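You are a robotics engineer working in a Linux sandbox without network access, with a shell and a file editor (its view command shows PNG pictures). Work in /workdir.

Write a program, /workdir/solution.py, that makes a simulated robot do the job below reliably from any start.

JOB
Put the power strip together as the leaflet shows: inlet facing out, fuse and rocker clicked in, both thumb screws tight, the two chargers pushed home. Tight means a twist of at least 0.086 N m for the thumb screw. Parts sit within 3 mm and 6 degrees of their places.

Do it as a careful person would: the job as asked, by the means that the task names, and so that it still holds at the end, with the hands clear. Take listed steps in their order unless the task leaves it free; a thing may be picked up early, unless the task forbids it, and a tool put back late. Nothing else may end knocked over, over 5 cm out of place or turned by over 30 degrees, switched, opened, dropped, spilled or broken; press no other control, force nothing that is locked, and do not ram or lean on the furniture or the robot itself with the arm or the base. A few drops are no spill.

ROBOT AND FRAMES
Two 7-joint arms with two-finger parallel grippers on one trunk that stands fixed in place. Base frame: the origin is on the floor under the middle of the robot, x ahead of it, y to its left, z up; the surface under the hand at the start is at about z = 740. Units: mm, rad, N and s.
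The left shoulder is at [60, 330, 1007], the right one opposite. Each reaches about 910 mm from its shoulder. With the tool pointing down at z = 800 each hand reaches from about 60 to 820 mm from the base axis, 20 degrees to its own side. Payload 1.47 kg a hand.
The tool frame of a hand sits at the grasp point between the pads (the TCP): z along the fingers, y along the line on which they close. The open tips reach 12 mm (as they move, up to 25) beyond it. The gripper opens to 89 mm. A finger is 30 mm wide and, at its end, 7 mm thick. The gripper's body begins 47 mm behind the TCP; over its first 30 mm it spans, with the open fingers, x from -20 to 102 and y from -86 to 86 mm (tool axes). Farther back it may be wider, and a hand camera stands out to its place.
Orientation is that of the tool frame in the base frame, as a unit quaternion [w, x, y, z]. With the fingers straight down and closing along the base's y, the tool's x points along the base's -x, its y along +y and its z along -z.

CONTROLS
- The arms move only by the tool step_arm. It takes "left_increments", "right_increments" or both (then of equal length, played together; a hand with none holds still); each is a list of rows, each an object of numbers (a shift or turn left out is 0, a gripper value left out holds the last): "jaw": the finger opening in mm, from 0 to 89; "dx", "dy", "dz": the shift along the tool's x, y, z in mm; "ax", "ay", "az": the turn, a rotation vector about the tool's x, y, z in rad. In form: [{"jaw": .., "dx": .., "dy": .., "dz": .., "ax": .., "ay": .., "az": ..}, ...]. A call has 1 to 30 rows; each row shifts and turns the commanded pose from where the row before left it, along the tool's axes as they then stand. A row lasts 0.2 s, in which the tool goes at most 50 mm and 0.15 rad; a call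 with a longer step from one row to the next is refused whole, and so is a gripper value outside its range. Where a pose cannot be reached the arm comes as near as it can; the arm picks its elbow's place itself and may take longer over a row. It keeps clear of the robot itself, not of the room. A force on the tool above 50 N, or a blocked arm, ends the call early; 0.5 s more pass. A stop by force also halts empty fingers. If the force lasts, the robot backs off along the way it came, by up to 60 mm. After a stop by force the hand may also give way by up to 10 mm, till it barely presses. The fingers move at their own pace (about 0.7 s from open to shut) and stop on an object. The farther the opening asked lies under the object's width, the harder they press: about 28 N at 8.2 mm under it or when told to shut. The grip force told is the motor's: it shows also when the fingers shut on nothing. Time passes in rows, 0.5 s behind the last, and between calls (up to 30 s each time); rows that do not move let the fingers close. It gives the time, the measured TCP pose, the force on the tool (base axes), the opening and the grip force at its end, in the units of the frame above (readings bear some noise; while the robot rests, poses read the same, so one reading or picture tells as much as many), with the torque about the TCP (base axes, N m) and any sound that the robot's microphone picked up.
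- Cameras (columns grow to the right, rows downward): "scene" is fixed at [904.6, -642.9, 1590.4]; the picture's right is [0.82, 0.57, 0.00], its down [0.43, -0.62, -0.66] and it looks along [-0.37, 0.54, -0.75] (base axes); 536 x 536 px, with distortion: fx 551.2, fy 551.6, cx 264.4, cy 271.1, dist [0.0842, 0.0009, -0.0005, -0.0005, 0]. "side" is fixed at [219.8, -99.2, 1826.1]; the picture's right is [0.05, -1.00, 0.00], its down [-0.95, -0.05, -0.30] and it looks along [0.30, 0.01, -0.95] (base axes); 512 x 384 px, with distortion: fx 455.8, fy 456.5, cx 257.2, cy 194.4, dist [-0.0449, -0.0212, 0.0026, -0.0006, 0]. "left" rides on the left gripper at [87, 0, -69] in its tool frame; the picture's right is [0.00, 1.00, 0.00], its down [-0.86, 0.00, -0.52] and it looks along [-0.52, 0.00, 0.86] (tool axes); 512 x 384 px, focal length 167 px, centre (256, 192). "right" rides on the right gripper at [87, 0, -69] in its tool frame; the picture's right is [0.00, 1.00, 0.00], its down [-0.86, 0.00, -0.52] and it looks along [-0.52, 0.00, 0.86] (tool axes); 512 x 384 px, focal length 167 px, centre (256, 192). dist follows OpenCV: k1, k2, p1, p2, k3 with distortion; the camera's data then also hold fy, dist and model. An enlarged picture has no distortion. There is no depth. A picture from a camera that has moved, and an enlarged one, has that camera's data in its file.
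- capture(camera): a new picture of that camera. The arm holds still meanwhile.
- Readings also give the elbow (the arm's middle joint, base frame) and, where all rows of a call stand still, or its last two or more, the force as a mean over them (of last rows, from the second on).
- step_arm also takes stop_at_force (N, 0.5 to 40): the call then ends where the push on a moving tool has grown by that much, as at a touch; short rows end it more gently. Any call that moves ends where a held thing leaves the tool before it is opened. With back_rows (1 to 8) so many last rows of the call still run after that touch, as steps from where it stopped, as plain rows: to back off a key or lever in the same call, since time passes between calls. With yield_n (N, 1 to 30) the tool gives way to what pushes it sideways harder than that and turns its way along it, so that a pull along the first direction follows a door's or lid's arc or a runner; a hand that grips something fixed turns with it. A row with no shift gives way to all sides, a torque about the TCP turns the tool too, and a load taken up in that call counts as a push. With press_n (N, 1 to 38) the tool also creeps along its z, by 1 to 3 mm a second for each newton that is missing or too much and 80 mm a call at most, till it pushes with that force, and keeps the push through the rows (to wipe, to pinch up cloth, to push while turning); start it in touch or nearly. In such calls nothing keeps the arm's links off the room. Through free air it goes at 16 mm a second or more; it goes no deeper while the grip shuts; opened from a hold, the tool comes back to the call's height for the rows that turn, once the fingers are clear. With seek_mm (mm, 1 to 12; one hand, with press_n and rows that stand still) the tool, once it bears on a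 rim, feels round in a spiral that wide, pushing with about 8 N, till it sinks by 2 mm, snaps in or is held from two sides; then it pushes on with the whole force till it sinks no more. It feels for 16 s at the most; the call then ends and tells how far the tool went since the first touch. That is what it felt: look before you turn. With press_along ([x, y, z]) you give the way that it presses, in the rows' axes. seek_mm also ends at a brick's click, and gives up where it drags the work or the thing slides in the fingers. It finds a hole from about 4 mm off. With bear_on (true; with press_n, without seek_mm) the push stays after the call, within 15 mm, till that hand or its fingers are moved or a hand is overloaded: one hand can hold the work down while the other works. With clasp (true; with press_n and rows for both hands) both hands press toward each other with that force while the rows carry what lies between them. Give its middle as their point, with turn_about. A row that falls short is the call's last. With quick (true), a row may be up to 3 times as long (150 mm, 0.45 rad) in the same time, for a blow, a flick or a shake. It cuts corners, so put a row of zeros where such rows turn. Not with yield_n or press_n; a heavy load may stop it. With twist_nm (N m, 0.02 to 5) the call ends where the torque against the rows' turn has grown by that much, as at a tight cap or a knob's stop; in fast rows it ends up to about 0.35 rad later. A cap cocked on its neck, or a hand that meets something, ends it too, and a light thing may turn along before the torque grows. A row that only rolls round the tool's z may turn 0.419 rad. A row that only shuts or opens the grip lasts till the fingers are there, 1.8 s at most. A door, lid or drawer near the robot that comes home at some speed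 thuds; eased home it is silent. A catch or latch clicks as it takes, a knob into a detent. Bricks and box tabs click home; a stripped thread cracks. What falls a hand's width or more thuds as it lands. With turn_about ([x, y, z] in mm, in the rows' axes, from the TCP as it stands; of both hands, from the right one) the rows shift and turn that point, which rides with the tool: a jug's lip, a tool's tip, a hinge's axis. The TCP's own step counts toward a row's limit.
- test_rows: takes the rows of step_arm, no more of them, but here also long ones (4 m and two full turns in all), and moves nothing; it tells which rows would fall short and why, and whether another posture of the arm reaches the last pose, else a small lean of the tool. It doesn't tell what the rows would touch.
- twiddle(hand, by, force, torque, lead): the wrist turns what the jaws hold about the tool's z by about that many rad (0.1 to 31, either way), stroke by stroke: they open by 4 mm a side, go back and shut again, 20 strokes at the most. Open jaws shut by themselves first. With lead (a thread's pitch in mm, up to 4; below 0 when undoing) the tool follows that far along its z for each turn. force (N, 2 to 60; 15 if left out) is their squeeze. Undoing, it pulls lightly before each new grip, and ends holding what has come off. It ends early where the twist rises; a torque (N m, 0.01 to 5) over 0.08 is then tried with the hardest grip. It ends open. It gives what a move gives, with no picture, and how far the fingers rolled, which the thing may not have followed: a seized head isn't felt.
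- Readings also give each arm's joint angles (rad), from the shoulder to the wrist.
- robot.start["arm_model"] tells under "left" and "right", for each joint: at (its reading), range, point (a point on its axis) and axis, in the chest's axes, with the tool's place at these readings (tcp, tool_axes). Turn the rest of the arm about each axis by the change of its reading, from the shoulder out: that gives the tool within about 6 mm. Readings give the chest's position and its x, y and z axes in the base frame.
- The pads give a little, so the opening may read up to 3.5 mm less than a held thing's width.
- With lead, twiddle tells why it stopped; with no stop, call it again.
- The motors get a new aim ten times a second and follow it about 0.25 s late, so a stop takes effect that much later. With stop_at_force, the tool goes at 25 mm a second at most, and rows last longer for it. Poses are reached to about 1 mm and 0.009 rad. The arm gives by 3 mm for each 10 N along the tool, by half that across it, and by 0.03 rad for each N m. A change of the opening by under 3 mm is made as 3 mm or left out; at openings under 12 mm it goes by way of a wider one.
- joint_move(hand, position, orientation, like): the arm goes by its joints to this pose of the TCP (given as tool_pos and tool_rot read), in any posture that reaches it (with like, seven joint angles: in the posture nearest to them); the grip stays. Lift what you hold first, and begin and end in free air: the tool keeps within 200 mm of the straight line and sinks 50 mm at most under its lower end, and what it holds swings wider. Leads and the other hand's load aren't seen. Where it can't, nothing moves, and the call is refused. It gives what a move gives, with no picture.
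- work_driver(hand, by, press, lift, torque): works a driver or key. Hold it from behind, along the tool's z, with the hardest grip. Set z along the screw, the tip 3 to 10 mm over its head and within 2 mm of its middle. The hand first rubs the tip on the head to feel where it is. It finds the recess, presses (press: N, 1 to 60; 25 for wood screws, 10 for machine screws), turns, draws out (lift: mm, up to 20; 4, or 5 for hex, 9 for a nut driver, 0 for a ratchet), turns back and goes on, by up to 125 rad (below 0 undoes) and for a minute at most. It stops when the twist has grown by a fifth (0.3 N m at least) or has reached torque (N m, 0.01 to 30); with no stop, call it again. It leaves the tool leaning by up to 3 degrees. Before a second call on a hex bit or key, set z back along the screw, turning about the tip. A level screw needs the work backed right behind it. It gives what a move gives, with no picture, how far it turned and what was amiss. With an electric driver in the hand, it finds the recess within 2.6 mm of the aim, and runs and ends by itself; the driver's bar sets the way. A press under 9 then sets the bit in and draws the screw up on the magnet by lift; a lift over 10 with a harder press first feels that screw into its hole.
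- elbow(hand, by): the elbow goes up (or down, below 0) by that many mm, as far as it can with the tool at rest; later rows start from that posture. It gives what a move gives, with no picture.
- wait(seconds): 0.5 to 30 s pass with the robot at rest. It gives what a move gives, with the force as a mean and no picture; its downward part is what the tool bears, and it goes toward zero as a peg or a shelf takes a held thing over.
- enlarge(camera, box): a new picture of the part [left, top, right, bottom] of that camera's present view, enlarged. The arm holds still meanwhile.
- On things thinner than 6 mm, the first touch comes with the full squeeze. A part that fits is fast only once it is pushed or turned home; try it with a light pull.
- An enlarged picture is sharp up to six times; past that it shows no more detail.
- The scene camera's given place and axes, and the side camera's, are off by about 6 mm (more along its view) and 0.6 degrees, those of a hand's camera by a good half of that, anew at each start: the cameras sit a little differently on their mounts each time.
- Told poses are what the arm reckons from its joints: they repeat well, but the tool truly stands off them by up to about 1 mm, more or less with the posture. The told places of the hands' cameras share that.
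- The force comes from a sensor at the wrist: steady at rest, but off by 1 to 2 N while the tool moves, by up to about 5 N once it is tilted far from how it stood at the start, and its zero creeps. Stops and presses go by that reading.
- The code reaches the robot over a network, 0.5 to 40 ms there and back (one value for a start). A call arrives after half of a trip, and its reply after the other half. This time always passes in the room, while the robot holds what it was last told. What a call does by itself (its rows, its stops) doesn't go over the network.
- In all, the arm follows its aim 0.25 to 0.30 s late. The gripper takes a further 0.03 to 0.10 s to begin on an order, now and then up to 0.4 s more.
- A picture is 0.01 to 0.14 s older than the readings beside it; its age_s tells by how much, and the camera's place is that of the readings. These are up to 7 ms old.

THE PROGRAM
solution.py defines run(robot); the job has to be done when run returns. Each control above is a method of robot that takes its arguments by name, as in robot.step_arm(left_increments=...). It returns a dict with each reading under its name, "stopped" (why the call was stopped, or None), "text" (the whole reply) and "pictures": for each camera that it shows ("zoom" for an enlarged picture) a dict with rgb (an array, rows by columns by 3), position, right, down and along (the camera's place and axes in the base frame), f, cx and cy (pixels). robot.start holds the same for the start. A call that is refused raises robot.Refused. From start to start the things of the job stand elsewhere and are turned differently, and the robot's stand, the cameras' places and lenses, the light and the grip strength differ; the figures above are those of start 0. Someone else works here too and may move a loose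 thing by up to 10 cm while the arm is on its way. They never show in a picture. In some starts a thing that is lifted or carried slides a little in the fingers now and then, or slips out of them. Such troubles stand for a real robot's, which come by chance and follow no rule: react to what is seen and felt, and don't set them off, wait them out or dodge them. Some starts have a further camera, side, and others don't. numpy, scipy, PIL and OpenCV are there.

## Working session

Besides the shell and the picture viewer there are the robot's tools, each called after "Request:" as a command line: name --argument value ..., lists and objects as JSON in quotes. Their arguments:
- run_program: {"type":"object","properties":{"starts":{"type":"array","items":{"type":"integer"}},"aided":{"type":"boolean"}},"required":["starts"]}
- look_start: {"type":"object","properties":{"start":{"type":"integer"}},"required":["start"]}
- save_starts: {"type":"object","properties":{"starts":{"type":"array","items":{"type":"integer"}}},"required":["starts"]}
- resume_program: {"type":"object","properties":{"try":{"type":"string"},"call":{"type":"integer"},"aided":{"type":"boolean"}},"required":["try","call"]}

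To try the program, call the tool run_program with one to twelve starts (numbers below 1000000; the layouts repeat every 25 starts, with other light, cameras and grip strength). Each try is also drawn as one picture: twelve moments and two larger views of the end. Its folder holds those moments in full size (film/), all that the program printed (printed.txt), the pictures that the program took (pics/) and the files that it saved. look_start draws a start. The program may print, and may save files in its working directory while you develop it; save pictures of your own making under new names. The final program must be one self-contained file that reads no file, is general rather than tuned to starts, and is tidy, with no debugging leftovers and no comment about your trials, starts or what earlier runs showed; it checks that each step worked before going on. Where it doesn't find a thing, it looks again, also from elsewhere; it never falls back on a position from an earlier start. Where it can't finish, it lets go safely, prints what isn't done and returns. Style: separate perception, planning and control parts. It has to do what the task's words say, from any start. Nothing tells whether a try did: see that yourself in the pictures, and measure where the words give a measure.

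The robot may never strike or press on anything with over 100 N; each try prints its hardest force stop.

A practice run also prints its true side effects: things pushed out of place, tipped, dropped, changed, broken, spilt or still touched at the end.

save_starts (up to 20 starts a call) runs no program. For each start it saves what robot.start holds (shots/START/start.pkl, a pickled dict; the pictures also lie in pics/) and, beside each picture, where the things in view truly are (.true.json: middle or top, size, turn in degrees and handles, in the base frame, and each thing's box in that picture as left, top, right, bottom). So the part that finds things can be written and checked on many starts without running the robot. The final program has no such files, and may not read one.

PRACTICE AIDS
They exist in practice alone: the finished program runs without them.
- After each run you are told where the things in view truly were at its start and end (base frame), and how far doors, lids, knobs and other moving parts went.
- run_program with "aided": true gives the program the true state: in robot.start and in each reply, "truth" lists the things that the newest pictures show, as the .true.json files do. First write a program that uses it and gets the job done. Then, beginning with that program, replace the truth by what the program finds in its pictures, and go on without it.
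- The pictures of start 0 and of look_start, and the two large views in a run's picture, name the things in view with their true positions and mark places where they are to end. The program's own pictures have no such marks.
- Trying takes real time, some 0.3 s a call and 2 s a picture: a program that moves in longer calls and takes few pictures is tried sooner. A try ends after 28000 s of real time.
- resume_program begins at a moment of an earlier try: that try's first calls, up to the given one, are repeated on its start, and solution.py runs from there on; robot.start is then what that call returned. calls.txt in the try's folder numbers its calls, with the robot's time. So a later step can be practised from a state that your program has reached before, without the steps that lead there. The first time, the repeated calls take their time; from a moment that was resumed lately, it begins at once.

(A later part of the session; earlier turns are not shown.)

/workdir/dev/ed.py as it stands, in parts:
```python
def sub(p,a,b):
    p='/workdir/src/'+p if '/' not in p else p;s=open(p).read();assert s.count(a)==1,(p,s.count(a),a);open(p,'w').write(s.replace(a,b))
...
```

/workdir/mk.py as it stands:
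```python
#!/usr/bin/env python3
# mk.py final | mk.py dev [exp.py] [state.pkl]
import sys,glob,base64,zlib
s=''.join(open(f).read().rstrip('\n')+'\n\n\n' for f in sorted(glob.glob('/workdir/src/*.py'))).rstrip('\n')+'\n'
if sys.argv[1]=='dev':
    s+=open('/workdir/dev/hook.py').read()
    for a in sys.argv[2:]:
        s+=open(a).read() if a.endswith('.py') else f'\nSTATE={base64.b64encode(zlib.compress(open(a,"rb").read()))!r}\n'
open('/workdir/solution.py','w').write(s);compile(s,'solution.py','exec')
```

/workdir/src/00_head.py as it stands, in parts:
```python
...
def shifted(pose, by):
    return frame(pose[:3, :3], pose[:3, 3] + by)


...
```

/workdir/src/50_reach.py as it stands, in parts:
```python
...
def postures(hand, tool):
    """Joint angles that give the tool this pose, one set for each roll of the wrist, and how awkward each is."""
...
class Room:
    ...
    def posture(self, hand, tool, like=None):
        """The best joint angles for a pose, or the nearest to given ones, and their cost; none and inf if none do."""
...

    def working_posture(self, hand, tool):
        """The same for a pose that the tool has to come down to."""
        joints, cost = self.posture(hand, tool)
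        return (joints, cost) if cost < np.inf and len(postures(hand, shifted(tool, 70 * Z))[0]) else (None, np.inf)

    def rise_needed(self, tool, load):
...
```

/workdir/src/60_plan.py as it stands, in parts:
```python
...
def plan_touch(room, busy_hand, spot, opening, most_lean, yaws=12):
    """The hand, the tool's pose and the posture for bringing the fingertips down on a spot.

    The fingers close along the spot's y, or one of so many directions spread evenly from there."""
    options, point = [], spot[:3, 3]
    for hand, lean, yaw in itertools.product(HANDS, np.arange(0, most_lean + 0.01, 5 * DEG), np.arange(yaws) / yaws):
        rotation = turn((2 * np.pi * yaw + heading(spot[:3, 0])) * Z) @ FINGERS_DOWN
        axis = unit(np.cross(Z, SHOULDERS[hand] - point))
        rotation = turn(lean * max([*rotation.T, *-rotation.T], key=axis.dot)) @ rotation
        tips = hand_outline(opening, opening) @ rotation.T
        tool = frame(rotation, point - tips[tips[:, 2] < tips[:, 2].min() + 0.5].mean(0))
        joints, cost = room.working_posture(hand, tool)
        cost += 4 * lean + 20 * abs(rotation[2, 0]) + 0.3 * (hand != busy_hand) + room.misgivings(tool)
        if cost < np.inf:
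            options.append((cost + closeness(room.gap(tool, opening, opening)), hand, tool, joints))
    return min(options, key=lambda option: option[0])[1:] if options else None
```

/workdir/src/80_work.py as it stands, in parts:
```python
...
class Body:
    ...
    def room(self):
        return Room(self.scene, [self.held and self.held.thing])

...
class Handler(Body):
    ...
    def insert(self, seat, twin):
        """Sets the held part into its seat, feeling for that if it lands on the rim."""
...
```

```bash
cd /workdir && cp -r src old/src_c8 && cat > /tmp/e.py <<'E'
import sys; sys.path.insert(0,'dev')
from ed import *
sub('src/50_reach.py','''    def working_posture(self, hand, tool):
        """The same for a pose that the tool has to come down to."""
        joints, cost = self.posture(hand, tool)
        return (joints, cost) if cost < np.inf and len(postures(hand, shifted(tool, 70 * Z))[0]) else (None, np.inf)
''','''    def working_posture(self, hand, tool, height=70):
        """The same for a pose that the tool has to come down to, from a height over it."""
        joints, cost = self.posture(hand, tool)
        return (joints, cost) if cost < np.inf and len(postures(hand, shifted(tool, height * Z))[0]) else (None, np.inf)
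''')
sub('src/60_plan.py','''        joints, cost = room.working_posture(hand, tool)
        cost += 4''','''        joints, cost = room.working_posture(hand, tool, 52)
        cost += 4''')
E
cat dev/ed.py; python3 /tmp/e.py; grep -n "working_posture" src/*.py; awk 'length>120' src/*.py; cat dev/t_plan.py; cat dev/sm.sh
```

```text
def sub(p,a,b):
    p='/workdir/src/'+p if '/' not in p else p;s=open(p).read();assert s.count(a)==1,(p,s.count(a),a);open(p,'w').write(s.replace(a,b))
def between(p,a,b,new):
    p='/workdir/src/'+p if '/' not in p else p;s=open(p).read();i=s.index(a);j=s.index(b,i+1) if b else len(s);open(p,'w').write(s[:i]+new+s[j:])
src/50_reach.py:120:    def working_posture(self, hand, tool, height=70):
src/60_plan.py:98:            joints, cost = self.room.working_posture(HANDS[hand], tool)
src/60_plan.py:228:        joints, cost = room.working_posture(hand, tool, 52)
src/80_work.py:296:            if room.working_posture(arm.hand, tool)[0] is not None:
exec(open('/workdir/dev/off.py').read())
KINDS={k.name:k for k in [*COUNTS,LEAFLET]}
def load(st):
    th,lo,hi=pickle.load(open(f'/workdir/d2/scene{st}.pkl','rb'));sc=Scene();sc.things=[Thing(KINDS[n],p,s) for n,p,s in th];sc.table_low,sc.table_high=lo,hi;return sc
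def desc(T): return f'{np.arccos(np.clip(-T[2,2],-1,1))/DEG:.0f}'
if __name__=='__main__':
  for st in map(int,sys.argv[1:]):
    sc=load(st);base=sc.of_kind(BASE)[0];out=[];T0=time.time()
    for seat in SEATS:
        goal=shifted(base.pose@seat.pose,seat.standoff*Z);t0=time.time();txt=seat.kind.name[:4]+':'
        for k in range(5):
            c=[(plan_transfer(sc,t,goal),t) for t in sc.of_kind(seat.kind) if t.loose]
            p,t=min(c,key=lambda a:a[0].cost if a[0] else 99)
            if not p: txt+=f'NONE{t.position.round()}';break
            txt+=f'{p.hand[0]}{desc(p.source.part@p.grip.tool)}>{desc(p.target.part@p.grip.tool)},{p.cost:.1f}'+('' if p.final else '+')
            t.pose=p.target.part
            if p.final: break
        t.pose=base.pose@seat.pose;t.seat=seat;out+=[txt+(f'({time.time()-t0:.0f}s)' if time.time()-t0>4 else '')]*int(not p or k>0 or p.cost>2.9 or time.time()-t0>4 or seat.kind is COVER)
    print(st,f'{time.time()-T0:.0f}s',' '.join(out),flush=True)
#!/bin/bash
# short summary of the logs of a run number
for d in /workdir/runs/$1*; do echo "## $(basename $d) $(grep '== state end' $d/log.txt)"; grep -n "^>>\|Error" $d/log.txt | cut -c1-${2:-130}; done
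```

```bash
cd /workdir && export OMP_NUM_THREADS=1 && ./mk.py dev && (timeout 550 python3 dev/mock.py 101 0.02 1 > /tmp/mock.txt 2>&1 &) ; ls d2/scene*.pkl | sed 's/[^0-9]*2\/scene//;s/.pkl//' | tr '\n' ' '; timeout 550 python3 dev/t_plan.py $(ls d2/scene*.pkl | sed 's/d2\/scene//;s/.pkl//' | head -25) 2>&1 | cut -c1-260; tail -8 /tmp/mock.txt
```

```text
101 1017 1120 1224 228 354 406 532 659 712 840 916 101 59s eart:l30>30,3.5(5s) rail:l30>30,3.0 rail:l45>45,4.1 fuse:r0>0,4.9(16s) cove:r45>45,3.0(6s) thum:l0>90,5.2(6s) thum:l15>0,10.6+r0>90,5.2(5s) gree:l60>30,9.4+l60>30,2.6 yell:r34>60,4.2
1017 40s rail:l4>0,3.0 fuse:l0>0,5.1(25s) cove:r0>0,1.0 thum:r0>90,5.2(7s) thum:l15>75,6.9(6s) gree:r57>45,3.0 yell:r40>60,3.4
1120 25s rail:l30>30,3.4 fuse:r0>0,4.7(20s) cove:r0>0,1.1 thum:r11>75,4.9 thum:r3>90,5.3 yell:l55>45,3.0
1224 30s fuse:r0>0,4.7(22s) cove:r0>0,1.1 thum:l0>90,5.3 thum:r0>90,5.2 gree:l0>0,5.8+l40>60,3.1 yell:l55>45,3.3
228 41s fuse:r0>0,4.8(26s) cove:r0>0,1.0 thum:l0>90,5.1(5s) thum:l0>90,7.7 gree:l55>45,4.2 yell:l40>60,3.0
354 25s eart:l45>45,4.9 rail:l30>30,3.6 fuse:r0>0,4.8(15s) cove:r15>15,1.8 thum:l15>75,5.5 thum:l15>15,9.3+r0>90,5.0 gree:l40>60,3.7 yell:r25>75,3.3
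406 39s fuse:r0>15,4.8(19s) cove:r0>0,1.0 thum:l0>90,5.4(9s) thum:NONE[ 520. -203.  752.](7s) gree:l21>75,6.3 yell:r35>60,4.5
532 26s rail:l33>30,3.4 fuse:l0>0,4.7(11s) cove:r45>45,13.2+l15>15,1.3 thum:l12>75,4.8(5s) thum:l0>90,5.5 gree:r55>45,3.0 yell:l0>0,7.0+r55>45,2.9(5s)
659 24s rail:l28>30,4.4 fuse:l0>0,4.8(15s) cove:r45>45,12.8+r0>0,1.3 thum:l15>75,6.2(5s) thum:l15>90,7.2 gree:r58>45,3.3 yell:l55>45,3.8
712 34s eart:l30>30,3.9 rail:l27>30,3.2 rail:l30>30,3.8 fuse:r0>0,4.7(17s) cove:r0>0,1.7 thum:r15>90,7.0(6s) thum:l15>0,11.1+r0>90,5.1(7s) gree:r26>25,5.9+r55>45,2.8
840 43s eart:r30>30,3.7 rail:l30>30,3.0 rail:l30>30,3.6 fuse:r0>15,4.9(13s) sock:r15>15,4.3+r0>0,1.2 cove:r45>45,12.5+r0>0,1.0 thum:r15>15,9.8+r0>90,5.3(16s) thum:l0>0,10.3+r0>90,5.1(8s) gree:l44>60,4.5 yell:r55>45,3.0
916 38s eart:l0>66,9.2+l30>0,2.6 fuse:r0>0,4.7(20s) cove:r0>0,1.1 thum:l15>75,5.6(6s) thum:l0>0,9.0+r0>90,5.0(7s) yell:l55>45,3.1
101 82s 6 ["'t seen to stand in its hole", 'et something on its way down'] ['The power strip is assembled.']
```

```bash
cd /workdir && export OMP_NUM_THREADS=1 && (timeout 570 python3 dev/replay.py '028*' > /tmp/r1.txt 2>&1 &) ; timeout 570 python3 dev/replay.py '027*147[5-9]' 2>&1 | cut -c1-250; sleep 5; cat /tmp/r1.txt | cut -c1-250
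```

```text
027_start1475 50s 9 base(584,-80,747|-90|0.77) cove(696,-135,756|-86|0.94) leaf(803,-130,740|5|1.00) leaf(801,-101,740|5|1.00) [] [('green charger', 0.41)]
027_start1476 83s 19 base(684,-130,747|-90|0.79) cove(818,-174,756|-104|0.75) leaf(947,-43,740|-5|1.00) leaf(946,-63,740|-5|1.00) [] []
027_start1477 62s 11 base(636,-30,747|-90|0.74) cove(752,-24,757|93|0.95) leaf(848,-109,740|9|1.00) leaf(843,-79,740|9|1.00) [] [('rail', 0.38)]
027_start1478 63s 6 base(435,-81,747|-90|0.73) cove(547,-140,756|-85|0.94) leaf(638,29,740|-1|1.00) leaf(638,9,740|-1|1.00) ['yellow charger'] []
027_start1479 73s 8 base(635,-130,747|-90|0.75) cove(776,-235,756|-89|0.92) leaf(885,-220,740|0|1.00) leaf(885,-210,740|0|1.00) [] []
028_start1478 53s 7 base(435,-81,747|-90|0.76) cove(547,-139,756|-85|0.94) leaf(638,29,740|-1|1.00) leaf(637,9,740|-1|1.00) ['yellow charger'] []
028_start1483 67s 15 base(536,-181,747|-90|0.78) cove(635,-177,756|-97|0.96) leaf(791,-219,740|3|1.00) leaf(791,-209,740|3|1.00) [] []
028_start1484 50s 9 base(686,-30,747|-90|0.78) cove(811,-28,756|-87|0.94) leaf(921,29,740|-12|1.00) leaf(923,39,740|-12|1.00) [] []
028_start1486 57s 7 base(585,-131,747|-90|0.75) cove(683,-145,756|-96|0.92) leaf(825,-105,740|-10|1.00) leaf(830,-75,740|-10|1.00) [] []
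```

Request:
run_program --starts '[1511,1512,1513,1514,1515,1516,1517,1518,1519,1520,1521,1522]' --aided true

```text
start 1511: the program ran to its end; ended at 1392 s after 803 calls; force stops 0; side effects: none; picture: runs/029_start1511/film.png
truly, at the start (base frame, mm): copper earth bar middle [605.0, 274.0, 757.0], turned 78.0 degrees; brass contact rail middle [745.0, 226.0, 750.0], turned 91.0 degrees; brass contact rail middle [663.0, 190.0, 758.0], turned -90.0 degrees; mains inlet middle [462.0, 62.0, 752.0], turned -173.0 degrees; switch block middle [430.0, -308.0, 759.0], turned -48.0 degrees; socket cup middle [469.0, -217.0, 758.0], turned 111.0 degrees; socket cup middle [711.0, -389.0, 758.0], turned 55.0 degrees; socket cup middle [521.0, -418.0, 758.0], turned 28.0 degrees; socket cup middle [447.0, -476.0, 758.0], turned -157.0 degrees; strip cover middle [683.0, -145.0, 756.0], turned -96.0 degrees; cartridge fuse middle [461.0, -71.0, 743.0], turned -97.0 degrees; red rocker middle [503.0, -4.0, 748.0], turned -144.0 degrees; thumb screw middle [552.0, 331.0, 749.0], turned 160.0 degrees; thumb screw middle [567.0, 62.0, 752.0], turned -162.0 degrees; green charger middle [438.0, 182.0, 758.0], turned 107.0 degrees; yellow charger middle [431.0, 120.0, 758.0], turned 177.0 degrees
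truly, at the end (base frame, mm): copper earth bar middle [584.0, -169.0, 762.0], turned 90.0 degrees; brass contact rail middle [594.0, -169.0, 763.0], turned 90.0 degrees; brass contact rail middle [575.0, -169.0, 763.0], turned 90.0 degrees; mains inlet middle [584.0, 14.0, 765.0], turned -90.0 degrees; switch block middle [584.0, -54.0, 772.0], turned 90.0 degrees; socket cup middle [584.0, -101.0, 771.0], turned -90.0 degrees; socket cup middle [584.0, -147.0, 771.0], turned -90.0 degrees; socket cup middle [584.0, -239.0, 771.0], turned -90.0 degrees; socket cup middle [584.0, -192.0, 771.0], turned 90.0 degrees; strip cover middle [585.0, -131.0, 775.0], turned -90.0 degrees; cartridge fuse middle [584.0, -26.0, 766.0], turned 90.0 degrees; red rocker middle [584.0, -54.0, 793.0], turned 90.0 degrees; thumb screw middle [584.0, -4.0, 792.0], turned -163.0 degrees; thumb screw middle [585.0, -275.0, 792.0], turned -15.0 degrees; green charger middle [583.0, -101.0, 792.0], turned 90.0 degrees; yellow charger middle [584.0, -192.0, 792.0], turned 90.0 degrees

start 1512: the program ran to its end; ended at 1219 s after 718 calls; force stops 0; side effects: none; picture: runs/029_start1512/film.png
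truly, at the start (base frame, mm): copper earth bar middle [609.0, 280.0, 755.0], turned 91.0 degrees; brass contact rail middle [652.0, 192.0, 758.0], turned 85.0 degrees; brass contact rail middle [745.0, 232.0, 750.0], turned -65.0 degrees; mains inlet middle [486.0, 62.0, 752.0], turned 142.0 degrees; switch block middle [527.0, -38.0, 759.0], turned -30.0 degrees; socket cup middle [585.0, -465.0, 758.0], turned 138.0 degrees; socket cup middle [737.0, -485.0, 758.0], turned -89.0 degrees; socket cup middle [551.0, -249.0, 758.0], turned -12.0 degrees; socket cup middle [549.0, -333.0, 758.0], turned -14.0 degrees; strip cover middle [774.0, -268.0, 756.0], turned -74.0 degrees; cartridge fuse middle [476.0, -220.0, 743.0], turned -97.0 degrees; red rocker middle [571.0, -399.0, 748.0], turned -176.0 degrees; thumb screw middle [748.0, -9.0, 749.0], turned 143.0 degrees; thumb screw middle [572.0, -152.0, 749.0], turned -43.0 degrees; green charger middle [800.0, -53.0, 758.0], turned -149.0 degrees; yellow charger middle [483.0, -121.0, 758.0], turned -83.0 degrees
truly, at the end (base frame, mm): copper earth bar middle [634.0, -218.0, 762.0], turned 90.0 degrees; brass contact rail middle [625.0, -218.0, 763.0], turned -90.0 degrees; brass contact rail middle [644.0, -218.0, 763.0], turned -90.0 degrees; mains inlet middle [634.0, -35.0, 765.0], turned -90.0 degrees; switch block middle [634.0, -103.0, 772.0], turned 90.0 degrees; socket cup middle [634.0, -242.0, 771.0], turned -90.0 degrees; socket cup middle [634.0, -287.0, 771.0], turned 90.0 degrees; socket cup middle [634.0, -149.0, 771.0], turned 90.0 degrees; socket cup middle [634.0, -195.0, 771.0], turned 90.0 degrees; strip cover middle [634.0, -179.0, 775.0], turned -90.0 degrees; cartridge fuse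 middle [635.0, -75.0, 766.0], turned -90.0 degrees; red rocker middle [634.0, -103.0, 793.0], turned -90.0 degrees; thumb screw middle [634.0, -53.0, 792.0], turned 134.0 degrees; thumb screw middle [635.0, -324.0, 792.0], turned -61.0 degrees; green charger middle [633.0, -149.0, 792.0], turned 90.0 degrees; yellow charger middle [633.0, -242.0, 792.0], turned -90.0 degrees

start 1513: the program ran to its end; ended at 1390 s after 783 calls; force stops 0; side effects: none; picture: runs/029_start1513/film.png
truly, at the start (base frame, mm): copper earth bar middle [625.0, 290.0, 757.0], turned -90.0 degrees; brass contact rail middle [652.0, 329.0, 758.0], turned 87.0 degrees; brass contact rail middle [686.0, 164.0, 750.0], turned -178.0 degrees; mains inlet middle [483.0, 287.0, 752.0], turned -9.0 degrees; switch block middle [474.0, 350.0, 759.0], turned -48.0 degrees; socket cup middle [529.0, -89.0, 758.0], turned 89.0 degrees; socket cup middle [542.0, -395.0, 758.0], turned -175.0 degrees; socket cup middle [540.0, -268.0, 758.0], turned 108.0 degrees; socket cup middle [689.0, -298.0, 758.0], turned -85.0 degrees; strip cover middle [731.0, -84.0, 756.0], turned -90.0 degrees; cartridge fuse middle [520.0, -30.0, 753.0], turned -90.0 degrees; red rocker middle [520.0, 53.0, 748.0], turned -62.0 degrees; thumb screw middle [534.0, 410.0, 749.0], turned 49.0 degrees; thumb screw middle [776.0, 297.0, 749.0], turned -56.0 degrees; green charger middle [489.0, 126.0, 758.0], turned 70.0 degrees; yellow charger middle [607.0, 475.0, 758.0], turned -114.0 degrees
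truly, at the end (base frame, mm): copper earth bar middle [635.0, -70.0, 762.0], turned 90.0 degrees; brass contact rail middle [626.0, -70.0, 763.0], turned 90.0 degrees; brass contact rail middle [645.0, -70.0, 763.0], turned -90.0 degrees; mains inlet middle [635.0, 114.0, 765.0], turned -90.0 degrees; switch block middle [635.0, 45.0, 772.0], turned 90.0 degrees; socket cup middle [635.0, 0.0, 771.0], turned 90.0 degrees; socket cup middle [635.0, -139.0, 771.0], turned 90.0 degrees; socket cup middle [635.0, -46.0, 771.0], turned 90.0 degrees; socket cup middle [635.0, -92.0, 771.0], turned 90.0 degrees; strip cover middle [635.0, -31.0, 775.0], turned -90.0 degrees; cartridge fuse middle [634.0, 73.0, 766.0], turned 90.0 degrees; red rocker middle [635.0, 45.0, 793.0], turned -90.0 degrees; thumb screw middle [635.0, -176.0, 792.0], turned -116.0 degrees; thumb screw middle [635.0, 95.0, 792.0], turned 26.0 degrees; green charger middle [634.0, 0.0, 792.0], turned 90.0 degrees; yellow charger middle [634.0, -93.0, 791.0], turned 90.0 degrees

start 1514: the program ran to its end; ended at 1241 s after 647 calls; force stops 0; side effects: none; picture: runs/029_start1514/film.png
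truly, at the start (base frame, mm): copper earth bar middle [524.0, 185.0, 757.0], turned -90.0 degrees; brass contact rail middle [367.0, 64.0, 750.0], turned -97.0 degrees; brass contact rail middle [611.0, 135.0, 758.0], turned 94.0 degrees; mains inlet middle [373.0, -285.0, 752.0], turned -14.0 degrees; switch block middle [470.0, -312.0, 759.0], turned 109.0 degrees; socket cup middle [432.0, -455.0, 758.0], turned 6.0 degrees; socket cup middle [559.0, -561.0, 758.0], turned -5.0 degrees; socket cup middle [449.0, -248.0, 758.0], turned -38.0 degrees; socket cup middle [501.0, -429.0, 758.0], turned -129.0 degrees; strip cover middle [640.0, -137.0, 756.0], turned -95.0 degrees; cartridge fuse middle [414.0, -53.0, 743.0], turned -84.0 degrees; red rocker middle [462.0, -83.0, 748.0], turned -144.0 degrees; thumb screw middle [529.0, 311.0, 749.0], turned -94.0 degrees; thumb screw middle [705.0, 55.0, 749.0], turned 120.0 degrees; green charger middle [429.0, 312.0, 758.0], turned 12.0 degrees; yellow charger middle [390.0, 225.0, 758.0], turned 94.0 degrees
truly, at the end (base frame, mm): copper earth bar middle [535.0, -168.0, 762.0], turned 90.0 degrees; brass contact rail middle [544.0, -169.0, 763.0], turned 90.0 degrees; brass contact rail middle [525.0, -169.0, 763.0], turned -90.0 degrees; mains inlet middle [535.0, 15.0, 765.0], turned -90.0 degrees; switch block middle [535.0, -54.0, 772.0], turned -90.0 degrees; socket cup middle [534.0, -237.0, 771.0], turned -90.0 degrees; socket cup middle [534.0, -99.0, 771.0], turned 90.0 degrees; socket cup middle [534.0, -145.0, 771.0], turned 90.0 degrees; socket cup middle [534.0, -191.0, 771.0], turned 90.0 degrees; strip cover middle [534.0, -130.0, 775.0], turned -90.0 degrees; cartridge fuse middle [535.0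, -26.0, 766.0], turned -90.0 degrees; red rocker middle [535.0, -54.0, 793.0], turned -89.0 degrees; thumb screw middle [534.0, -4.0, 792.0], turned 68.0 degrees; thumb screw middle [535.0, -275.0, 792.0], turned 151.0 degrees; green charger middle [534.0, -99.0, 792.0], turned 90.0 degrees; yellow charger middle [534.0, -191.0, 792.0], turned 90.0 degrees

start 1515: the program ran to its end; ended at 1251 s after 692 calls; force stops 0; side effects: none; picture: runs/029_start1515/film.png
truly, at the start (base frame, mm): copper earth bar middle [675.0, 190.0, 757.0], turned -90.0 degrees; brass contact rail middle [719.0, 190.0, 758.0], turned -90.0 degrees; brass contact rail middle [759.0, 160.0, 758.0], turned -103.0 degrees; mains inlet middle [639.0, 355.0, 752.0], turned -67.0 degrees; switch block middle [591.0, -46.0, 759.0], turned 39.0 degrees; socket cup middle [835.0, -402.0, 758.0], turned -99.0 degrees; socket cup middle [571.0, -432.0, 758.0], turned 125.0 degrees; socket cup middle [671.0, -373.0, 758.0], turned -180.0 degrees; socket cup middle [592.0, -318.0, 758.0], turned -83.0 degrees; strip cover middle [841.0, -21.0, 756.0], turned 92.0 degrees; cartridge fuse middle [546.0, -95.0, 743.0], turned -80.0 degrees; red rocker middle [527.0, -180.0, 748.0], turned 156.0 degrees; thumb screw middle [657.0, 181.0, 757.0], turned 83.0 degrees; thumb screw middle [754.0, -44.0, 749.0], turned 21.0 degrees; green charger middle [627.0, 64.0, 763.0], turned -160.0 degrees; yellow charger middle [521.0, 171.0, 758.0], turned -106.0 degrees
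truly, at the end (base frame, mm): copper earth bar middle [684.0, -169.0, 762.0], turned -90.0 degrees; brass contact rail middle [675.0, -169.0, 763.0], turned -90.0 degrees; brass contact rail middle [694.0, -169.0, 763.0], turned -90.0 degrees; mains inlet middle [684.0, 15.0, 765.0], turned -90.0 degrees; switch block middle [684.0, -54.0, 772.0], turned -90.0 degrees; socket cup middle [684.0, -238.0, 771.0], turned 90.0 degrees; socket cup middle [684.0, -99.0, 771.0], turned -90.0 degrees; socket cup middle [684.0, -192.0, 771.0], turned 90.0 degrees; socket cup middle [684.0, -146.0, 771.0], turned 90.0 degrees; strip cover middle [684.0, -130.0, 775.0], turned -90.0 degrees; cartridge fuse middle [684.0, -26.0, 766.0], turned -90.0 degrees; red rocker middle [684.0, -54.0, 793.0], turned -91.0 degrees; thumb screw middle [685.0, -275.0, 792.0], turned -138.0 degrees; thumb screw middle [684.0, -4.0, 792.0], turned -178.0 degrees; green charger middle [683.0, -99.0, 792.0], turned -90.0 degrees; yellow charger middle [683.0, -192.0, 792.0], turned -90.0 degrees

start 1516: the program ran to its end; ended at 1308 s after 700 calls; force stops 0; side effects: none; picture: runs/029_start1516/film.png
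truly, at the start (base frame, mm): copper earth bar middle [701.0, 327.0, 743.0], turned 90.0 degrees; brass contact rail middle [619.0, 290.0, 758.0], turned -90.0 degrees; brass contact rail middle [615.0, 156.0, 750.0], turned -180.0 degrees; mains inlet middle [454.0, -207.0, 752.0], turned -143.0 degrees; switch block middle [435.0, 54.0, 759.0], turned -53.0 degrees; socket cup middle [554.0, -244.0, 758.0], turned 129.0 degrees; socket cup middle [615.0, -329.0, 758.0], turned -91.0 degrees; socket cup middle [504.0, -339.0, 758.0], turned 21.0 degrees; socket cup middle [493.0, -140.0, 758.0], turned 46.0 degrees; strip cover middle [700.0, -107.0, 756.0], turned -87.0 degrees; cartridge fuse middle [428.0, 10.0, 743.0], turned -110.0 degrees; red rocker middle [517.0, 101.0, 748.0], turned -65.0 degrees; thumb screw middle [767.0, 92.0, 749.0], turned -40.0 degrees; thumb screw middle [565.0, 272.0, 757.0], turned -11.0 degrees; green charger middle [548.0, 452.0, 758.0], turned -93.0 degrees; yellow charger middle [446.0, 388.0, 758.0], turned 148.0 degrees
truly, at the end (base frame, mm): copper earth bar middle [584.0, -70.0, 762.0], turned -90.0 degrees; brass contact rail middle [594.0, -69.0, 763.0], turned -90.0 degrees; brass contact rail middle [575.0, -69.0, 763.0], turned -90.0 degrees; mains inlet middle [584.0, 114.0, 765.0], turned -90.0 degrees; switch block middle [584.0, 46.0, 772.0], turned 90.0 degrees; socket cup middle [584.0, 0.0, 771.0], turned -90.0 degrees; socket cup middle [584.0, -46.0, 771.0], turned 90.0 degrees; socket cup middle [584.0, -92.0, 771.0], turned -90.0 degrees; socket cup middle [584.0, -138.0, 771.0], turned -90.0 degrees; strip cover middle [584.0, -31.0, 775.0], turned -90.0 degrees; cartridge fuse middle [585.0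, 74.0, 766.0], turned 90.0 degrees; red rocker middle [584.0, 46.0, 793.0], turned -92.0 degrees; thumb screw middle [584.0, 96.0, 792.0], turned 168.0 degrees; thumb screw middle [584.0, -175.0, 792.0], turned -90.0 degrees; green charger middle [583.0, 0.0, 792.0], turned 90.0 degrees; yellow charger middle [583.0, -92.0, 792.0], turned 90.0 degrees

start 1517: the program ran to its end; ended at 1140 s after 637 calls; force stops 0; side effects: none; picture: runs/029_start1517/film.png
truly, at the start (base frame, mm): copper earth bar middle [577.0, 17.0, 749.0], turned 7.0 degrees; brass contact rail middle [569.0, 140.0, 758.0], turned -90.0 degrees; brass contact rail middle [492.0, 270.0, 756.0], turned -76.0 degrees; mains inlet middle [371.0, 95.0, 752.0], turned 70.0 degrees; switch block middle [461.0, -113.0, 759.0], turned -105.0 degrees; socket cup middle [411.0, -624.0, 758.0], turned 81.0 degrees; socket cup middle [415.0, -317.0, 758.0], turned 4.0 degrees; socket cup middle [556.0, -485.0, 758.0], turned 18.0 degrees; socket cup middle [470.0, -486.0, 758.0], turned -167.0 degrees; strip cover middle [634.0, -194.0, 756.0], turned -98.0 degrees; cartridge fuse middle [419.0, -162.0, 743.0], turned -93.0 degrees; red rocker middle [402.0, -57.0, 748.0], turned -106.0 degrees; thumb screw middle [601.0, 126.0, 757.0], turned -87.0 degrees; thumb screw middle [348.0, -196.0, 749.0], turned -33.0 degrees; green charger middle [688.0, 109.0, 758.0], turned -112.0 degrees; yellow charger middle [389.0, 242.0, 758.0], turned -55.0 degrees
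truly, at the end (base frame, mm): copper earth bar middle [535.0, -219.0, 762.0], turned -90.0 degrees; brass contact rail middle [544.0, -219.0, 763.0], turned 90.0 degrees; brass contact rail middle [525.0, -219.0, 763.0], turned -90.0 degrees; mains inlet middle [534.0, -35.0, 765.0], turned -90.0 degrees; switch block middle [534.0, -104.0, 772.0], turned 90.0 degrees; socket cup middle [534.0, -196.0, 771.0], turned -90.0 degrees; socket cup middle [534.0, -150.0, 771.0], turned 90.0 degrees; socket cup middle [534.0, -242.0, 771.0], turned -90.0 degrees; socket cup middle [534.0, -288.0, 771.0], turned 90.0 degrees; strip cover middle [534.0, -180.0, 775.0], turned -90.0 degrees; cartridge fuse middle [535.0, -76.0, 766.0], turned 90.0 degrees; red rocker middle [534.0, -104.0, 793.0], turned 90.0 degrees; thumb screw middle [535.0, -325.0, 792.0], turned 137.0 degrees; thumb screw middle [534.0, -54.0, 792.0], turned -164.0 degrees; green charger middle [534.0, -150.0, 792.0], turned -90.0 degrees; yellow charger middle [534.0, -242.0, 792.0], turned -90.0 degrees

start 1518: the program ran to its end; ended at 1298 s after 728 calls; force stops 0; side effects: none; picture: runs/029_start1518/film.png
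truly, at the start (base frame, mm): copper earth bar middle [510.0, 115.0, 749.0], turned -172.0 degrees; brass contact rail middle [619.0, 240.0, 758.0], turned -90.0 degrees; brass contact rail middle [736.0, 261.0, 755.0], turned -175.0 degrees; mains inlet middle [783.0, -33.0, 752.0], turned -170.0 degrees; switch block middle [443.0, -232.0, 759.0], turned -173.0 degrees; socket cup middle [784.0, -353.0, 758.0], turned 87.0 degrees; socket cup middle [508.0, -281.0, 758.0], turned 141.0 degrees; socket cup middle [550.0, -470.0, 758.0], turned 86.0 degrees; socket cup middle [457.0, -384.0, 758.0], turned 169.0 degrees; strip cover middle [698.0, -97.0, 756.0], turned -92.0 degrees; cartridge fuse middle [448.0, -151.0, 743.0], turned -95.0 degrees; red rocker middle [519.0, -55.0, 748.0], turned -65.0 degrees; thumb screw middle [442.0, 66.0, 749.0], turned 75.0 degrees; thumb screw middle [694.0, 326.0, 749.0], turned 98.0 degrees; green charger middle [575.0, 368.0, 758.0], turned 9.0 degrees; yellow charger middle [461.0, 199.0, 759.0], turned 137.0 degrees
truly, at the end (base frame, mm): copper earth bar middle [585.0, -119.0, 762.0], turned 90.0 degrees; brass contact rail middle [594.0, -119.0, 763.0], turned 90.0 degrees; brass contact rail middle [575.0, -119.0, 763.0], turned 90.0 degrees; mains inlet middle [585.0, 64.0, 765.0], turned -90.0 degrees; switch block middle [584.0, -5.0, 772.0], turned 90.0 degrees; socket cup middle [585.0, -189.0, 771.0], turned -90.0 degrees; socket cup middle [584.0, -97.0, 771.0], turned -90.0 degrees; socket cup middle [584.0, -142.0, 771.0], turned -90.0 degrees; strip cover middle [585.0, -80.0, 775.0], turned -90.0 degrees; cartridge fuse middle [584.0, 24.0, 766.0], turned 90.0 degrees; red rocker middle [584.0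, -5.0, 793.0], turned -90.0 degrees; thumb screw middle [585.0, 46.0, 792.0], turned 76.0 degrees; thumb screw middle [585.0, -225.0, 792.0], turned 178.0 degrees; green charger middle [584.0, -50.0, 791.0], turned 90.0 degrees; yellow charger middle [583.0, -142.0, 792.0], turned 90.0 degrees

start 1519: the program ran to its end; ended at 1185 s after 656 calls; force stops 0; side effects: none; picture: runs/029_start1519/film.png
truly, at the start (base frame, mm): copper earth bar middle [710.0, 211.0, 749.0], turned 90.0 degrees; brass contact rail middle [644.0, 93.0, 758.0], turned 91.0 degrees; brass contact rail middle [775.0, 137.0, 750.0], turned -116.0 degrees; mains inlet middle [473.0, -51.0, 752.0], turned 102.0 degrees; switch block middle [664.0, -246.0, 759.0], turned 82.0 degrees; socket cup middle [616.0, -417.0, 758.0], turned -3.0 degrees; socket cup middle [629.0, -553.0, 758.0], turned -98.0 degrees; socket cup middle [791.0, -496.0, 758.0], turned -79.0 degrees; socket cup middle [685.0, -359.0, 758.0], turned -141.0 degrees; strip cover middle [740.0, -152.0, 756.0], turned -91.0 degrees; cartridge fuse middle [464.0, -208.0, 743.0], turned -104.0 degrees; red rocker middle [439.0, 63.0, 748.0], turned -127.0 degrees; thumb screw middle [653.0, -103.0, 749.0], turned 38.0 degrees; thumb screw middle [411.0, -47.0, 749.0], turned -36.0 degrees; green charger middle [433.0, 154.0, 758.0], turned 23.0 degrees; yellow charger middle [615.0, 310.0, 758.0], turned 87.0 degrees
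truly, at the end (base frame, mm): copper earth bar middle [586.0, -169.0, 762.0], turned 90.0 degrees; brass contact rail middle [595.0, -169.0, 763.0], turned -90.0 degrees; brass contact rail middle [576.0, -169.0, 763.0], turned -90.0 degrees; mains inlet middle [585.0, 14.0, 765.0], turned -90.0 degrees; switch block middle [585.0, -54.0, 772.0], turned -91.0 degrees; socket cup middle [585.0, -100.0, 771.0], turned 90.0 degrees; socket cup middle [585.0, -146.0, 771.0], turned 90.0 degrees; socket cup middle [585.0, -238.0, 771.0], turned 90.0 degrees; socket cup middle [585.0, -192.0, 771.0], turned 90.0 degrees; strip cover middle [585.0, -131.0, 775.0], turned -90.0 degrees; cartridge fuse middle [586.0, -26.0, 766.0], turned -90.0 degrees; red rocker middle [585.0, -54.0, 793.0], turned 90.0 degrees; thumb screw middle [585.0, -275.0, 792.0], turned -57.0 degrees; thumb screw middle [585.0, -4.0, 792.0], turned -167.0 degrees; green charger middle [584.0, -100.0, 792.0], turned 90.0 degrees; yellow charger middle [584.0, -192.0, 791.0], turned 90.0 degrees

start 1520: the program ran to its end; ended at 1146 s after 639 calls; force stops 0; side effects: none; picture: runs/029_start1520/film.png
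truly, at the start (base frame, mm): copper earth bar middle [575.0, 140.0, 757.0], turned -90.0 degrees; brass contact rail middle [619.0, 140.0, 758.0], turned -90.0 degrees; brass contact rail middle [759.0, 101.0, 750.0], turned 76.0 degrees; mains inlet middle [426.0, 248.0, 752.0], turned 114.0 degrees; switch block middle [433.0, 35.0, 759.0], turned 79.0 degrees; socket cup middle [768.0, -477.0, 758.0], turned 143.0 degrees; socket cup middle [546.0, -410.0, 758.0], turned -49.0 degrees; socket cup middle [659.0, -369.0, 758.0], turned 16.0 degrees; socket cup middle [450.0, -379.0, 758.0], turned -70.0 degrees; strip cover middle [738.0, -259.0, 756.0], turned -90.0 degrees; cartridge fuse middle [474.0, -80.0, 743.0], turned -113.0 degrees; red rocker middle [489.0, -284.0, 748.0], turned 21.0 degrees; thumb screw middle [418.0, -184.0, 749.0], turned 26.0 degrees; thumb screw middle [649.0, -247.0, 749.0], turned -125.0 degrees; green charger middle [660.0, 153.0, 766.0], turned -117.0 degrees; yellow charger middle [436.0, 168.0, 758.0], turned 96.0 degrees
truly, at the end (base frame, mm): copper earth bar middle [585.0, -219.0, 762.0], turned 90.0 degrees; brass contact rail middle [594.0, -219.0, 763.0], turned 90.0 degrees; brass contact rail middle [575.0, -219.0, 763.0], turned 90.0 degrees; mains inlet middle [585.0, -36.0, 765.0], turned -90.0 degrees; switch block middle [584.0, -104.0, 772.0], turned -90.0 degrees; socket cup middle [584.0, -242.0, 771.0], turned -90.0 degrees; socket cup middle [585.0, -151.0, 771.0], turned 90.0 degrees; socket cup middle [585.0, -289.0, 771.0], turned -90.0 degrees; socket cup middle [585.0, -196.0, 771.0], turned 90.0 degrees; strip cover middle [585.0, -181.0, 775.0], turned -90.0 degrees; cartridge fuse middle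 [585.0, -76.0, 766.0], turned -90.0 degrees; red rocker middle [584.0, -104.0, 793.0], turned -89.0 degrees; thumb screw middle [585.0, -325.0, 792.0], turned -88.0 degrees; thumb screw middle [585.0, -54.0, 792.0], turned 108.0 degrees; green charger middle [585.0, -151.0, 791.0], turned 90.0 degrees; yellow charger middle [584.0, -242.0, 792.0], turned 90.0 degrees

start 1521: the program ran to its end; ended at 1540 s after 845 calls; force stops 0; side effects: none; picture: runs/029_start1521/film.png
truly, at the start (base frame, mm): copper earth bar middle [625.0, 290.0, 757.0], turned -90.0 degrees; brass contact rail middle [692.0, 298.0, 758.0], turned -86.0 degrees; brass contact rail middle [654.0, 175.0, 750.0], turned 179.0 degrees; mains inlet middle [807.0, 54.0, 752.0], turned -178.0 degrees; switch block middle [491.0, 49.0, 759.0], turned 105.0 degrees; socket cup middle [585.0, -288.0, 758.0], turned -68.0 degrees; socket cup middle [545.0, -164.0, 758.0], turned 95.0 degrees; socket cup middle [694.0, -293.0, 758.0], turned -10.0 degrees; socket cup middle [537.0, -375.0, 758.0], turned -127.0 degrees; strip cover middle [733.0, -76.0, 756.0], turned -84.0 degrees; cartridge fuse middle [501.0, -82.0, 743.0], turned -111.0 degrees; red rocker middle [563.0, -75.0, 748.0], turned 65.0 degrees; thumb screw middle [500.0, 151.0, 749.0], turned -49.0 degrees; thumb screw middle [579.0, 432.0, 749.0], turned -171.0 degrees; green charger middle [826.0, 232.0, 758.0], turned -113.0 degrees; yellow charger middle [503.0, 404.0, 758.0], turned 53.0 degrees
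truly, at the end (base frame, mm): copper earth bar middle [634.0, -69.0, 762.0], turned 90.0 degrees; brass contact rail middle [625.0, -69.0, 763.0], turned -90.0 degrees; brass contact rail middle [644.0, -69.0, 763.0], turned 90.0 degrees; mains inlet middle [634.0, 115.0, 765.0], turned -90.0 degrees; switch block middle [634.0, 46.0, 772.0], turned 90.0 degrees; socket cup middle [634.0, -46.0, 771.0], turned 90.0 degrees; socket cup middle [634.0, -92.0, 771.0], turned -90.0 degrees; socket cup middle [634.0, 0.0, 771.0], turned 90.0 degrees; socket cup middle [634.0, -138.0, 771.0], turned 90.0 degrees; strip cover middle [634.0, -30.0, 775.0], turned -90.0 degrees; cartridge fuse middle [635.0, 74.0, 766.0], turned -90.0 degrees; red rocker middle [634.0, 46.0, 793.0], turned -90.0 degrees; thumb screw middle [634.0, 96.0, 792.0], turned 169.0 degrees; thumb screw middle [634.0, -175.0, 792.0], turned 179.0 degrees; green charger middle [634.0, 0.0, 792.0], turned -90.0 degrees; yellow charger middle [633.0, -92.0, 792.0], turned 90.0 degrees

start 1522: the program ran to its end; ended at 1239 s after 662 calls; force stops 0; side effects: none; picture: runs/029_start1522/film.png
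truly, at the start (base frame, mm): copper earth bar middle [508.0, 330.0, 755.0], turned 94.0 degrees; brass contact rail middle [596.0, 188.0, 758.0], turned -92.0 degrees; brass contact rail middle [785.0, 223.0, 750.0], turned -146.0 degrees; mains inlet middle [387.0, 15.0, 752.0], turned 51.0 degrees; switch block middle [387.0, -283.0, 759.0], turned -151.0 degrees; socket cup middle [447.0, -505.0, 758.0], turned -148.0 degrees; socket cup middle [548.0, -405.0, 758.0], turned 4.0 degrees; socket cup middle [532.0, -549.0, 758.0], turned -162.0 degrees; socket cup middle [406.0, -353.0, 758.0], turned 48.0 degrees; strip cover middle [669.0, -130.0, 756.0], turned -91.0 degrees; cartridge fuse middle [437.0, -242.0, 743.0], turned -82.0 degrees; red rocker middle [436.0, 58.0, 748.0], turned 109.0 degrees; thumb screw middle [342.0, 41.0, 749.0], turned 106.0 degrees; thumb screw middle [605.0, -163.0, 749.0], turned 18.0 degrees; green charger middle [398.0, 190.0, 758.0], turned 78.0 degrees; yellow charger middle [401.0, -67.0, 758.0], turned -5.0 degrees
truly, at the end (base frame, mm): copper earth bar middle [535.0, -169.0, 762.0], turned -90.0 degrees; brass contact rail middle [525.0, -169.0, 763.0], turned 90.0 degrees; brass contact rail middle [544.0, -169.0, 763.0], turned -90.0 degrees; mains inlet middle [535.0, 14.0, 765.0], turned -90.0 degrees; switch block middle [534.0, -55.0, 772.0], turned 90.0 degrees; socket cup middle [534.0, -100.0, 771.0], turned 90.0 degrees; socket cup middle [535.0, -239.0, 771.0], turned -90.0 degrees; socket cup middle [534.0, -192.0, 771.0], turned 90.0 degrees; socket cup middle [535.0, -147.0, 771.0], turned -90.0 degrees; strip cover middle [535.0, -131.0, 775.0], turned -90.0 degrees; cartridge fuse middle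 [535.0, -26.0, 766.0], turned 90.0 degrees; red rocker middle [534.0, -55.0, 793.0], turned -90.0 degrees; thumb screw middle [535.0, -4.0, 792.0], turned 167.0 degrees; thumb screw middle [535.0, -275.0, 792.0], turned -87.0 degrees; green charger middle [534.0, -100.0, 792.0], turned 90.0 degrees; yellow charger middle [533.0, -192.0, 792.0], turned 90.0 degrees
```

```bash
cd /workdir && dev/sm.sh 029; grep -n "TRUE.*cup" runs/029_start1518/log.txt | tail -5 | cut -c1-220
```

```text
## 029_start1511 == state end call 797 cpu 277
722:>> thumb screw: the thumb screw isn't made out between the fingers
768:>> thumb screw: a part isn't where it was
1035:>> The power strip is assembled.
## 029_start1512 == state end call 717 cpu 203
348:>> switch block: a part isn't where it was
953:>> The power strip is assembled.
## 029_start1513 == state end call 781 cpu 290
235:>> fuse: the fuse can't be set down as it sits in the fingers
598:>> cover: the part slipped from the fingers
1029:>> The power strip is assembled.
## 029_start1514 == state end call 645 cpu 248
857:>> The power strip is assembled.
## 029_start1515 == state end call 692 cpu 209
900:>> The power strip is assembled.
## 029_start1516 == state end call 699 cpu 253
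923:>> The power strip is assembled.
## 029_start1517 == state end call 637 cpu 203
450:>> socket cup: the part slipped from the fingers
850:>> The power strip is assembled.
## 029_start1518 == state end call 727 cpu 230
381:>> inlet: the fingers shut to 0.0 mm, not on the inlet
954:>> The power strip is assembled.
## 029_start1519 == state end call 654 cpu 179
869:>> The power strip is assembled.
## 029_start1520 == state end call 637 cpu 172
848:>> The power strip is assembled.
## 029_start1521 == state end call 842 cpu 334
123:>> earth bar: the part slipped from the fingers
293:>> fuse: a part isn't where it was
432:>> inlet: the part slipped from the fingers
1080:>> The power strip is assembled.
## 029_start1522 == state end call 660 cpu 231
801:>> yellow charger: the yellow charger isn't made out between the fingers
873:>> The power strip is assembled.
833:  TRUE socket cup [ 584. -189.  771.  -90.    0.]
834:  TRUE socket cup [584. -97. 771. -90.   0.]
835:  TRUE socket cup [ 584. -143.  771.  -90.    0.]
843:  TRUE socket cup [ 585. -189.  771.  -90.    0.]
877:  TRUE socket cup [585. -51. 771. -90.   0.]
```

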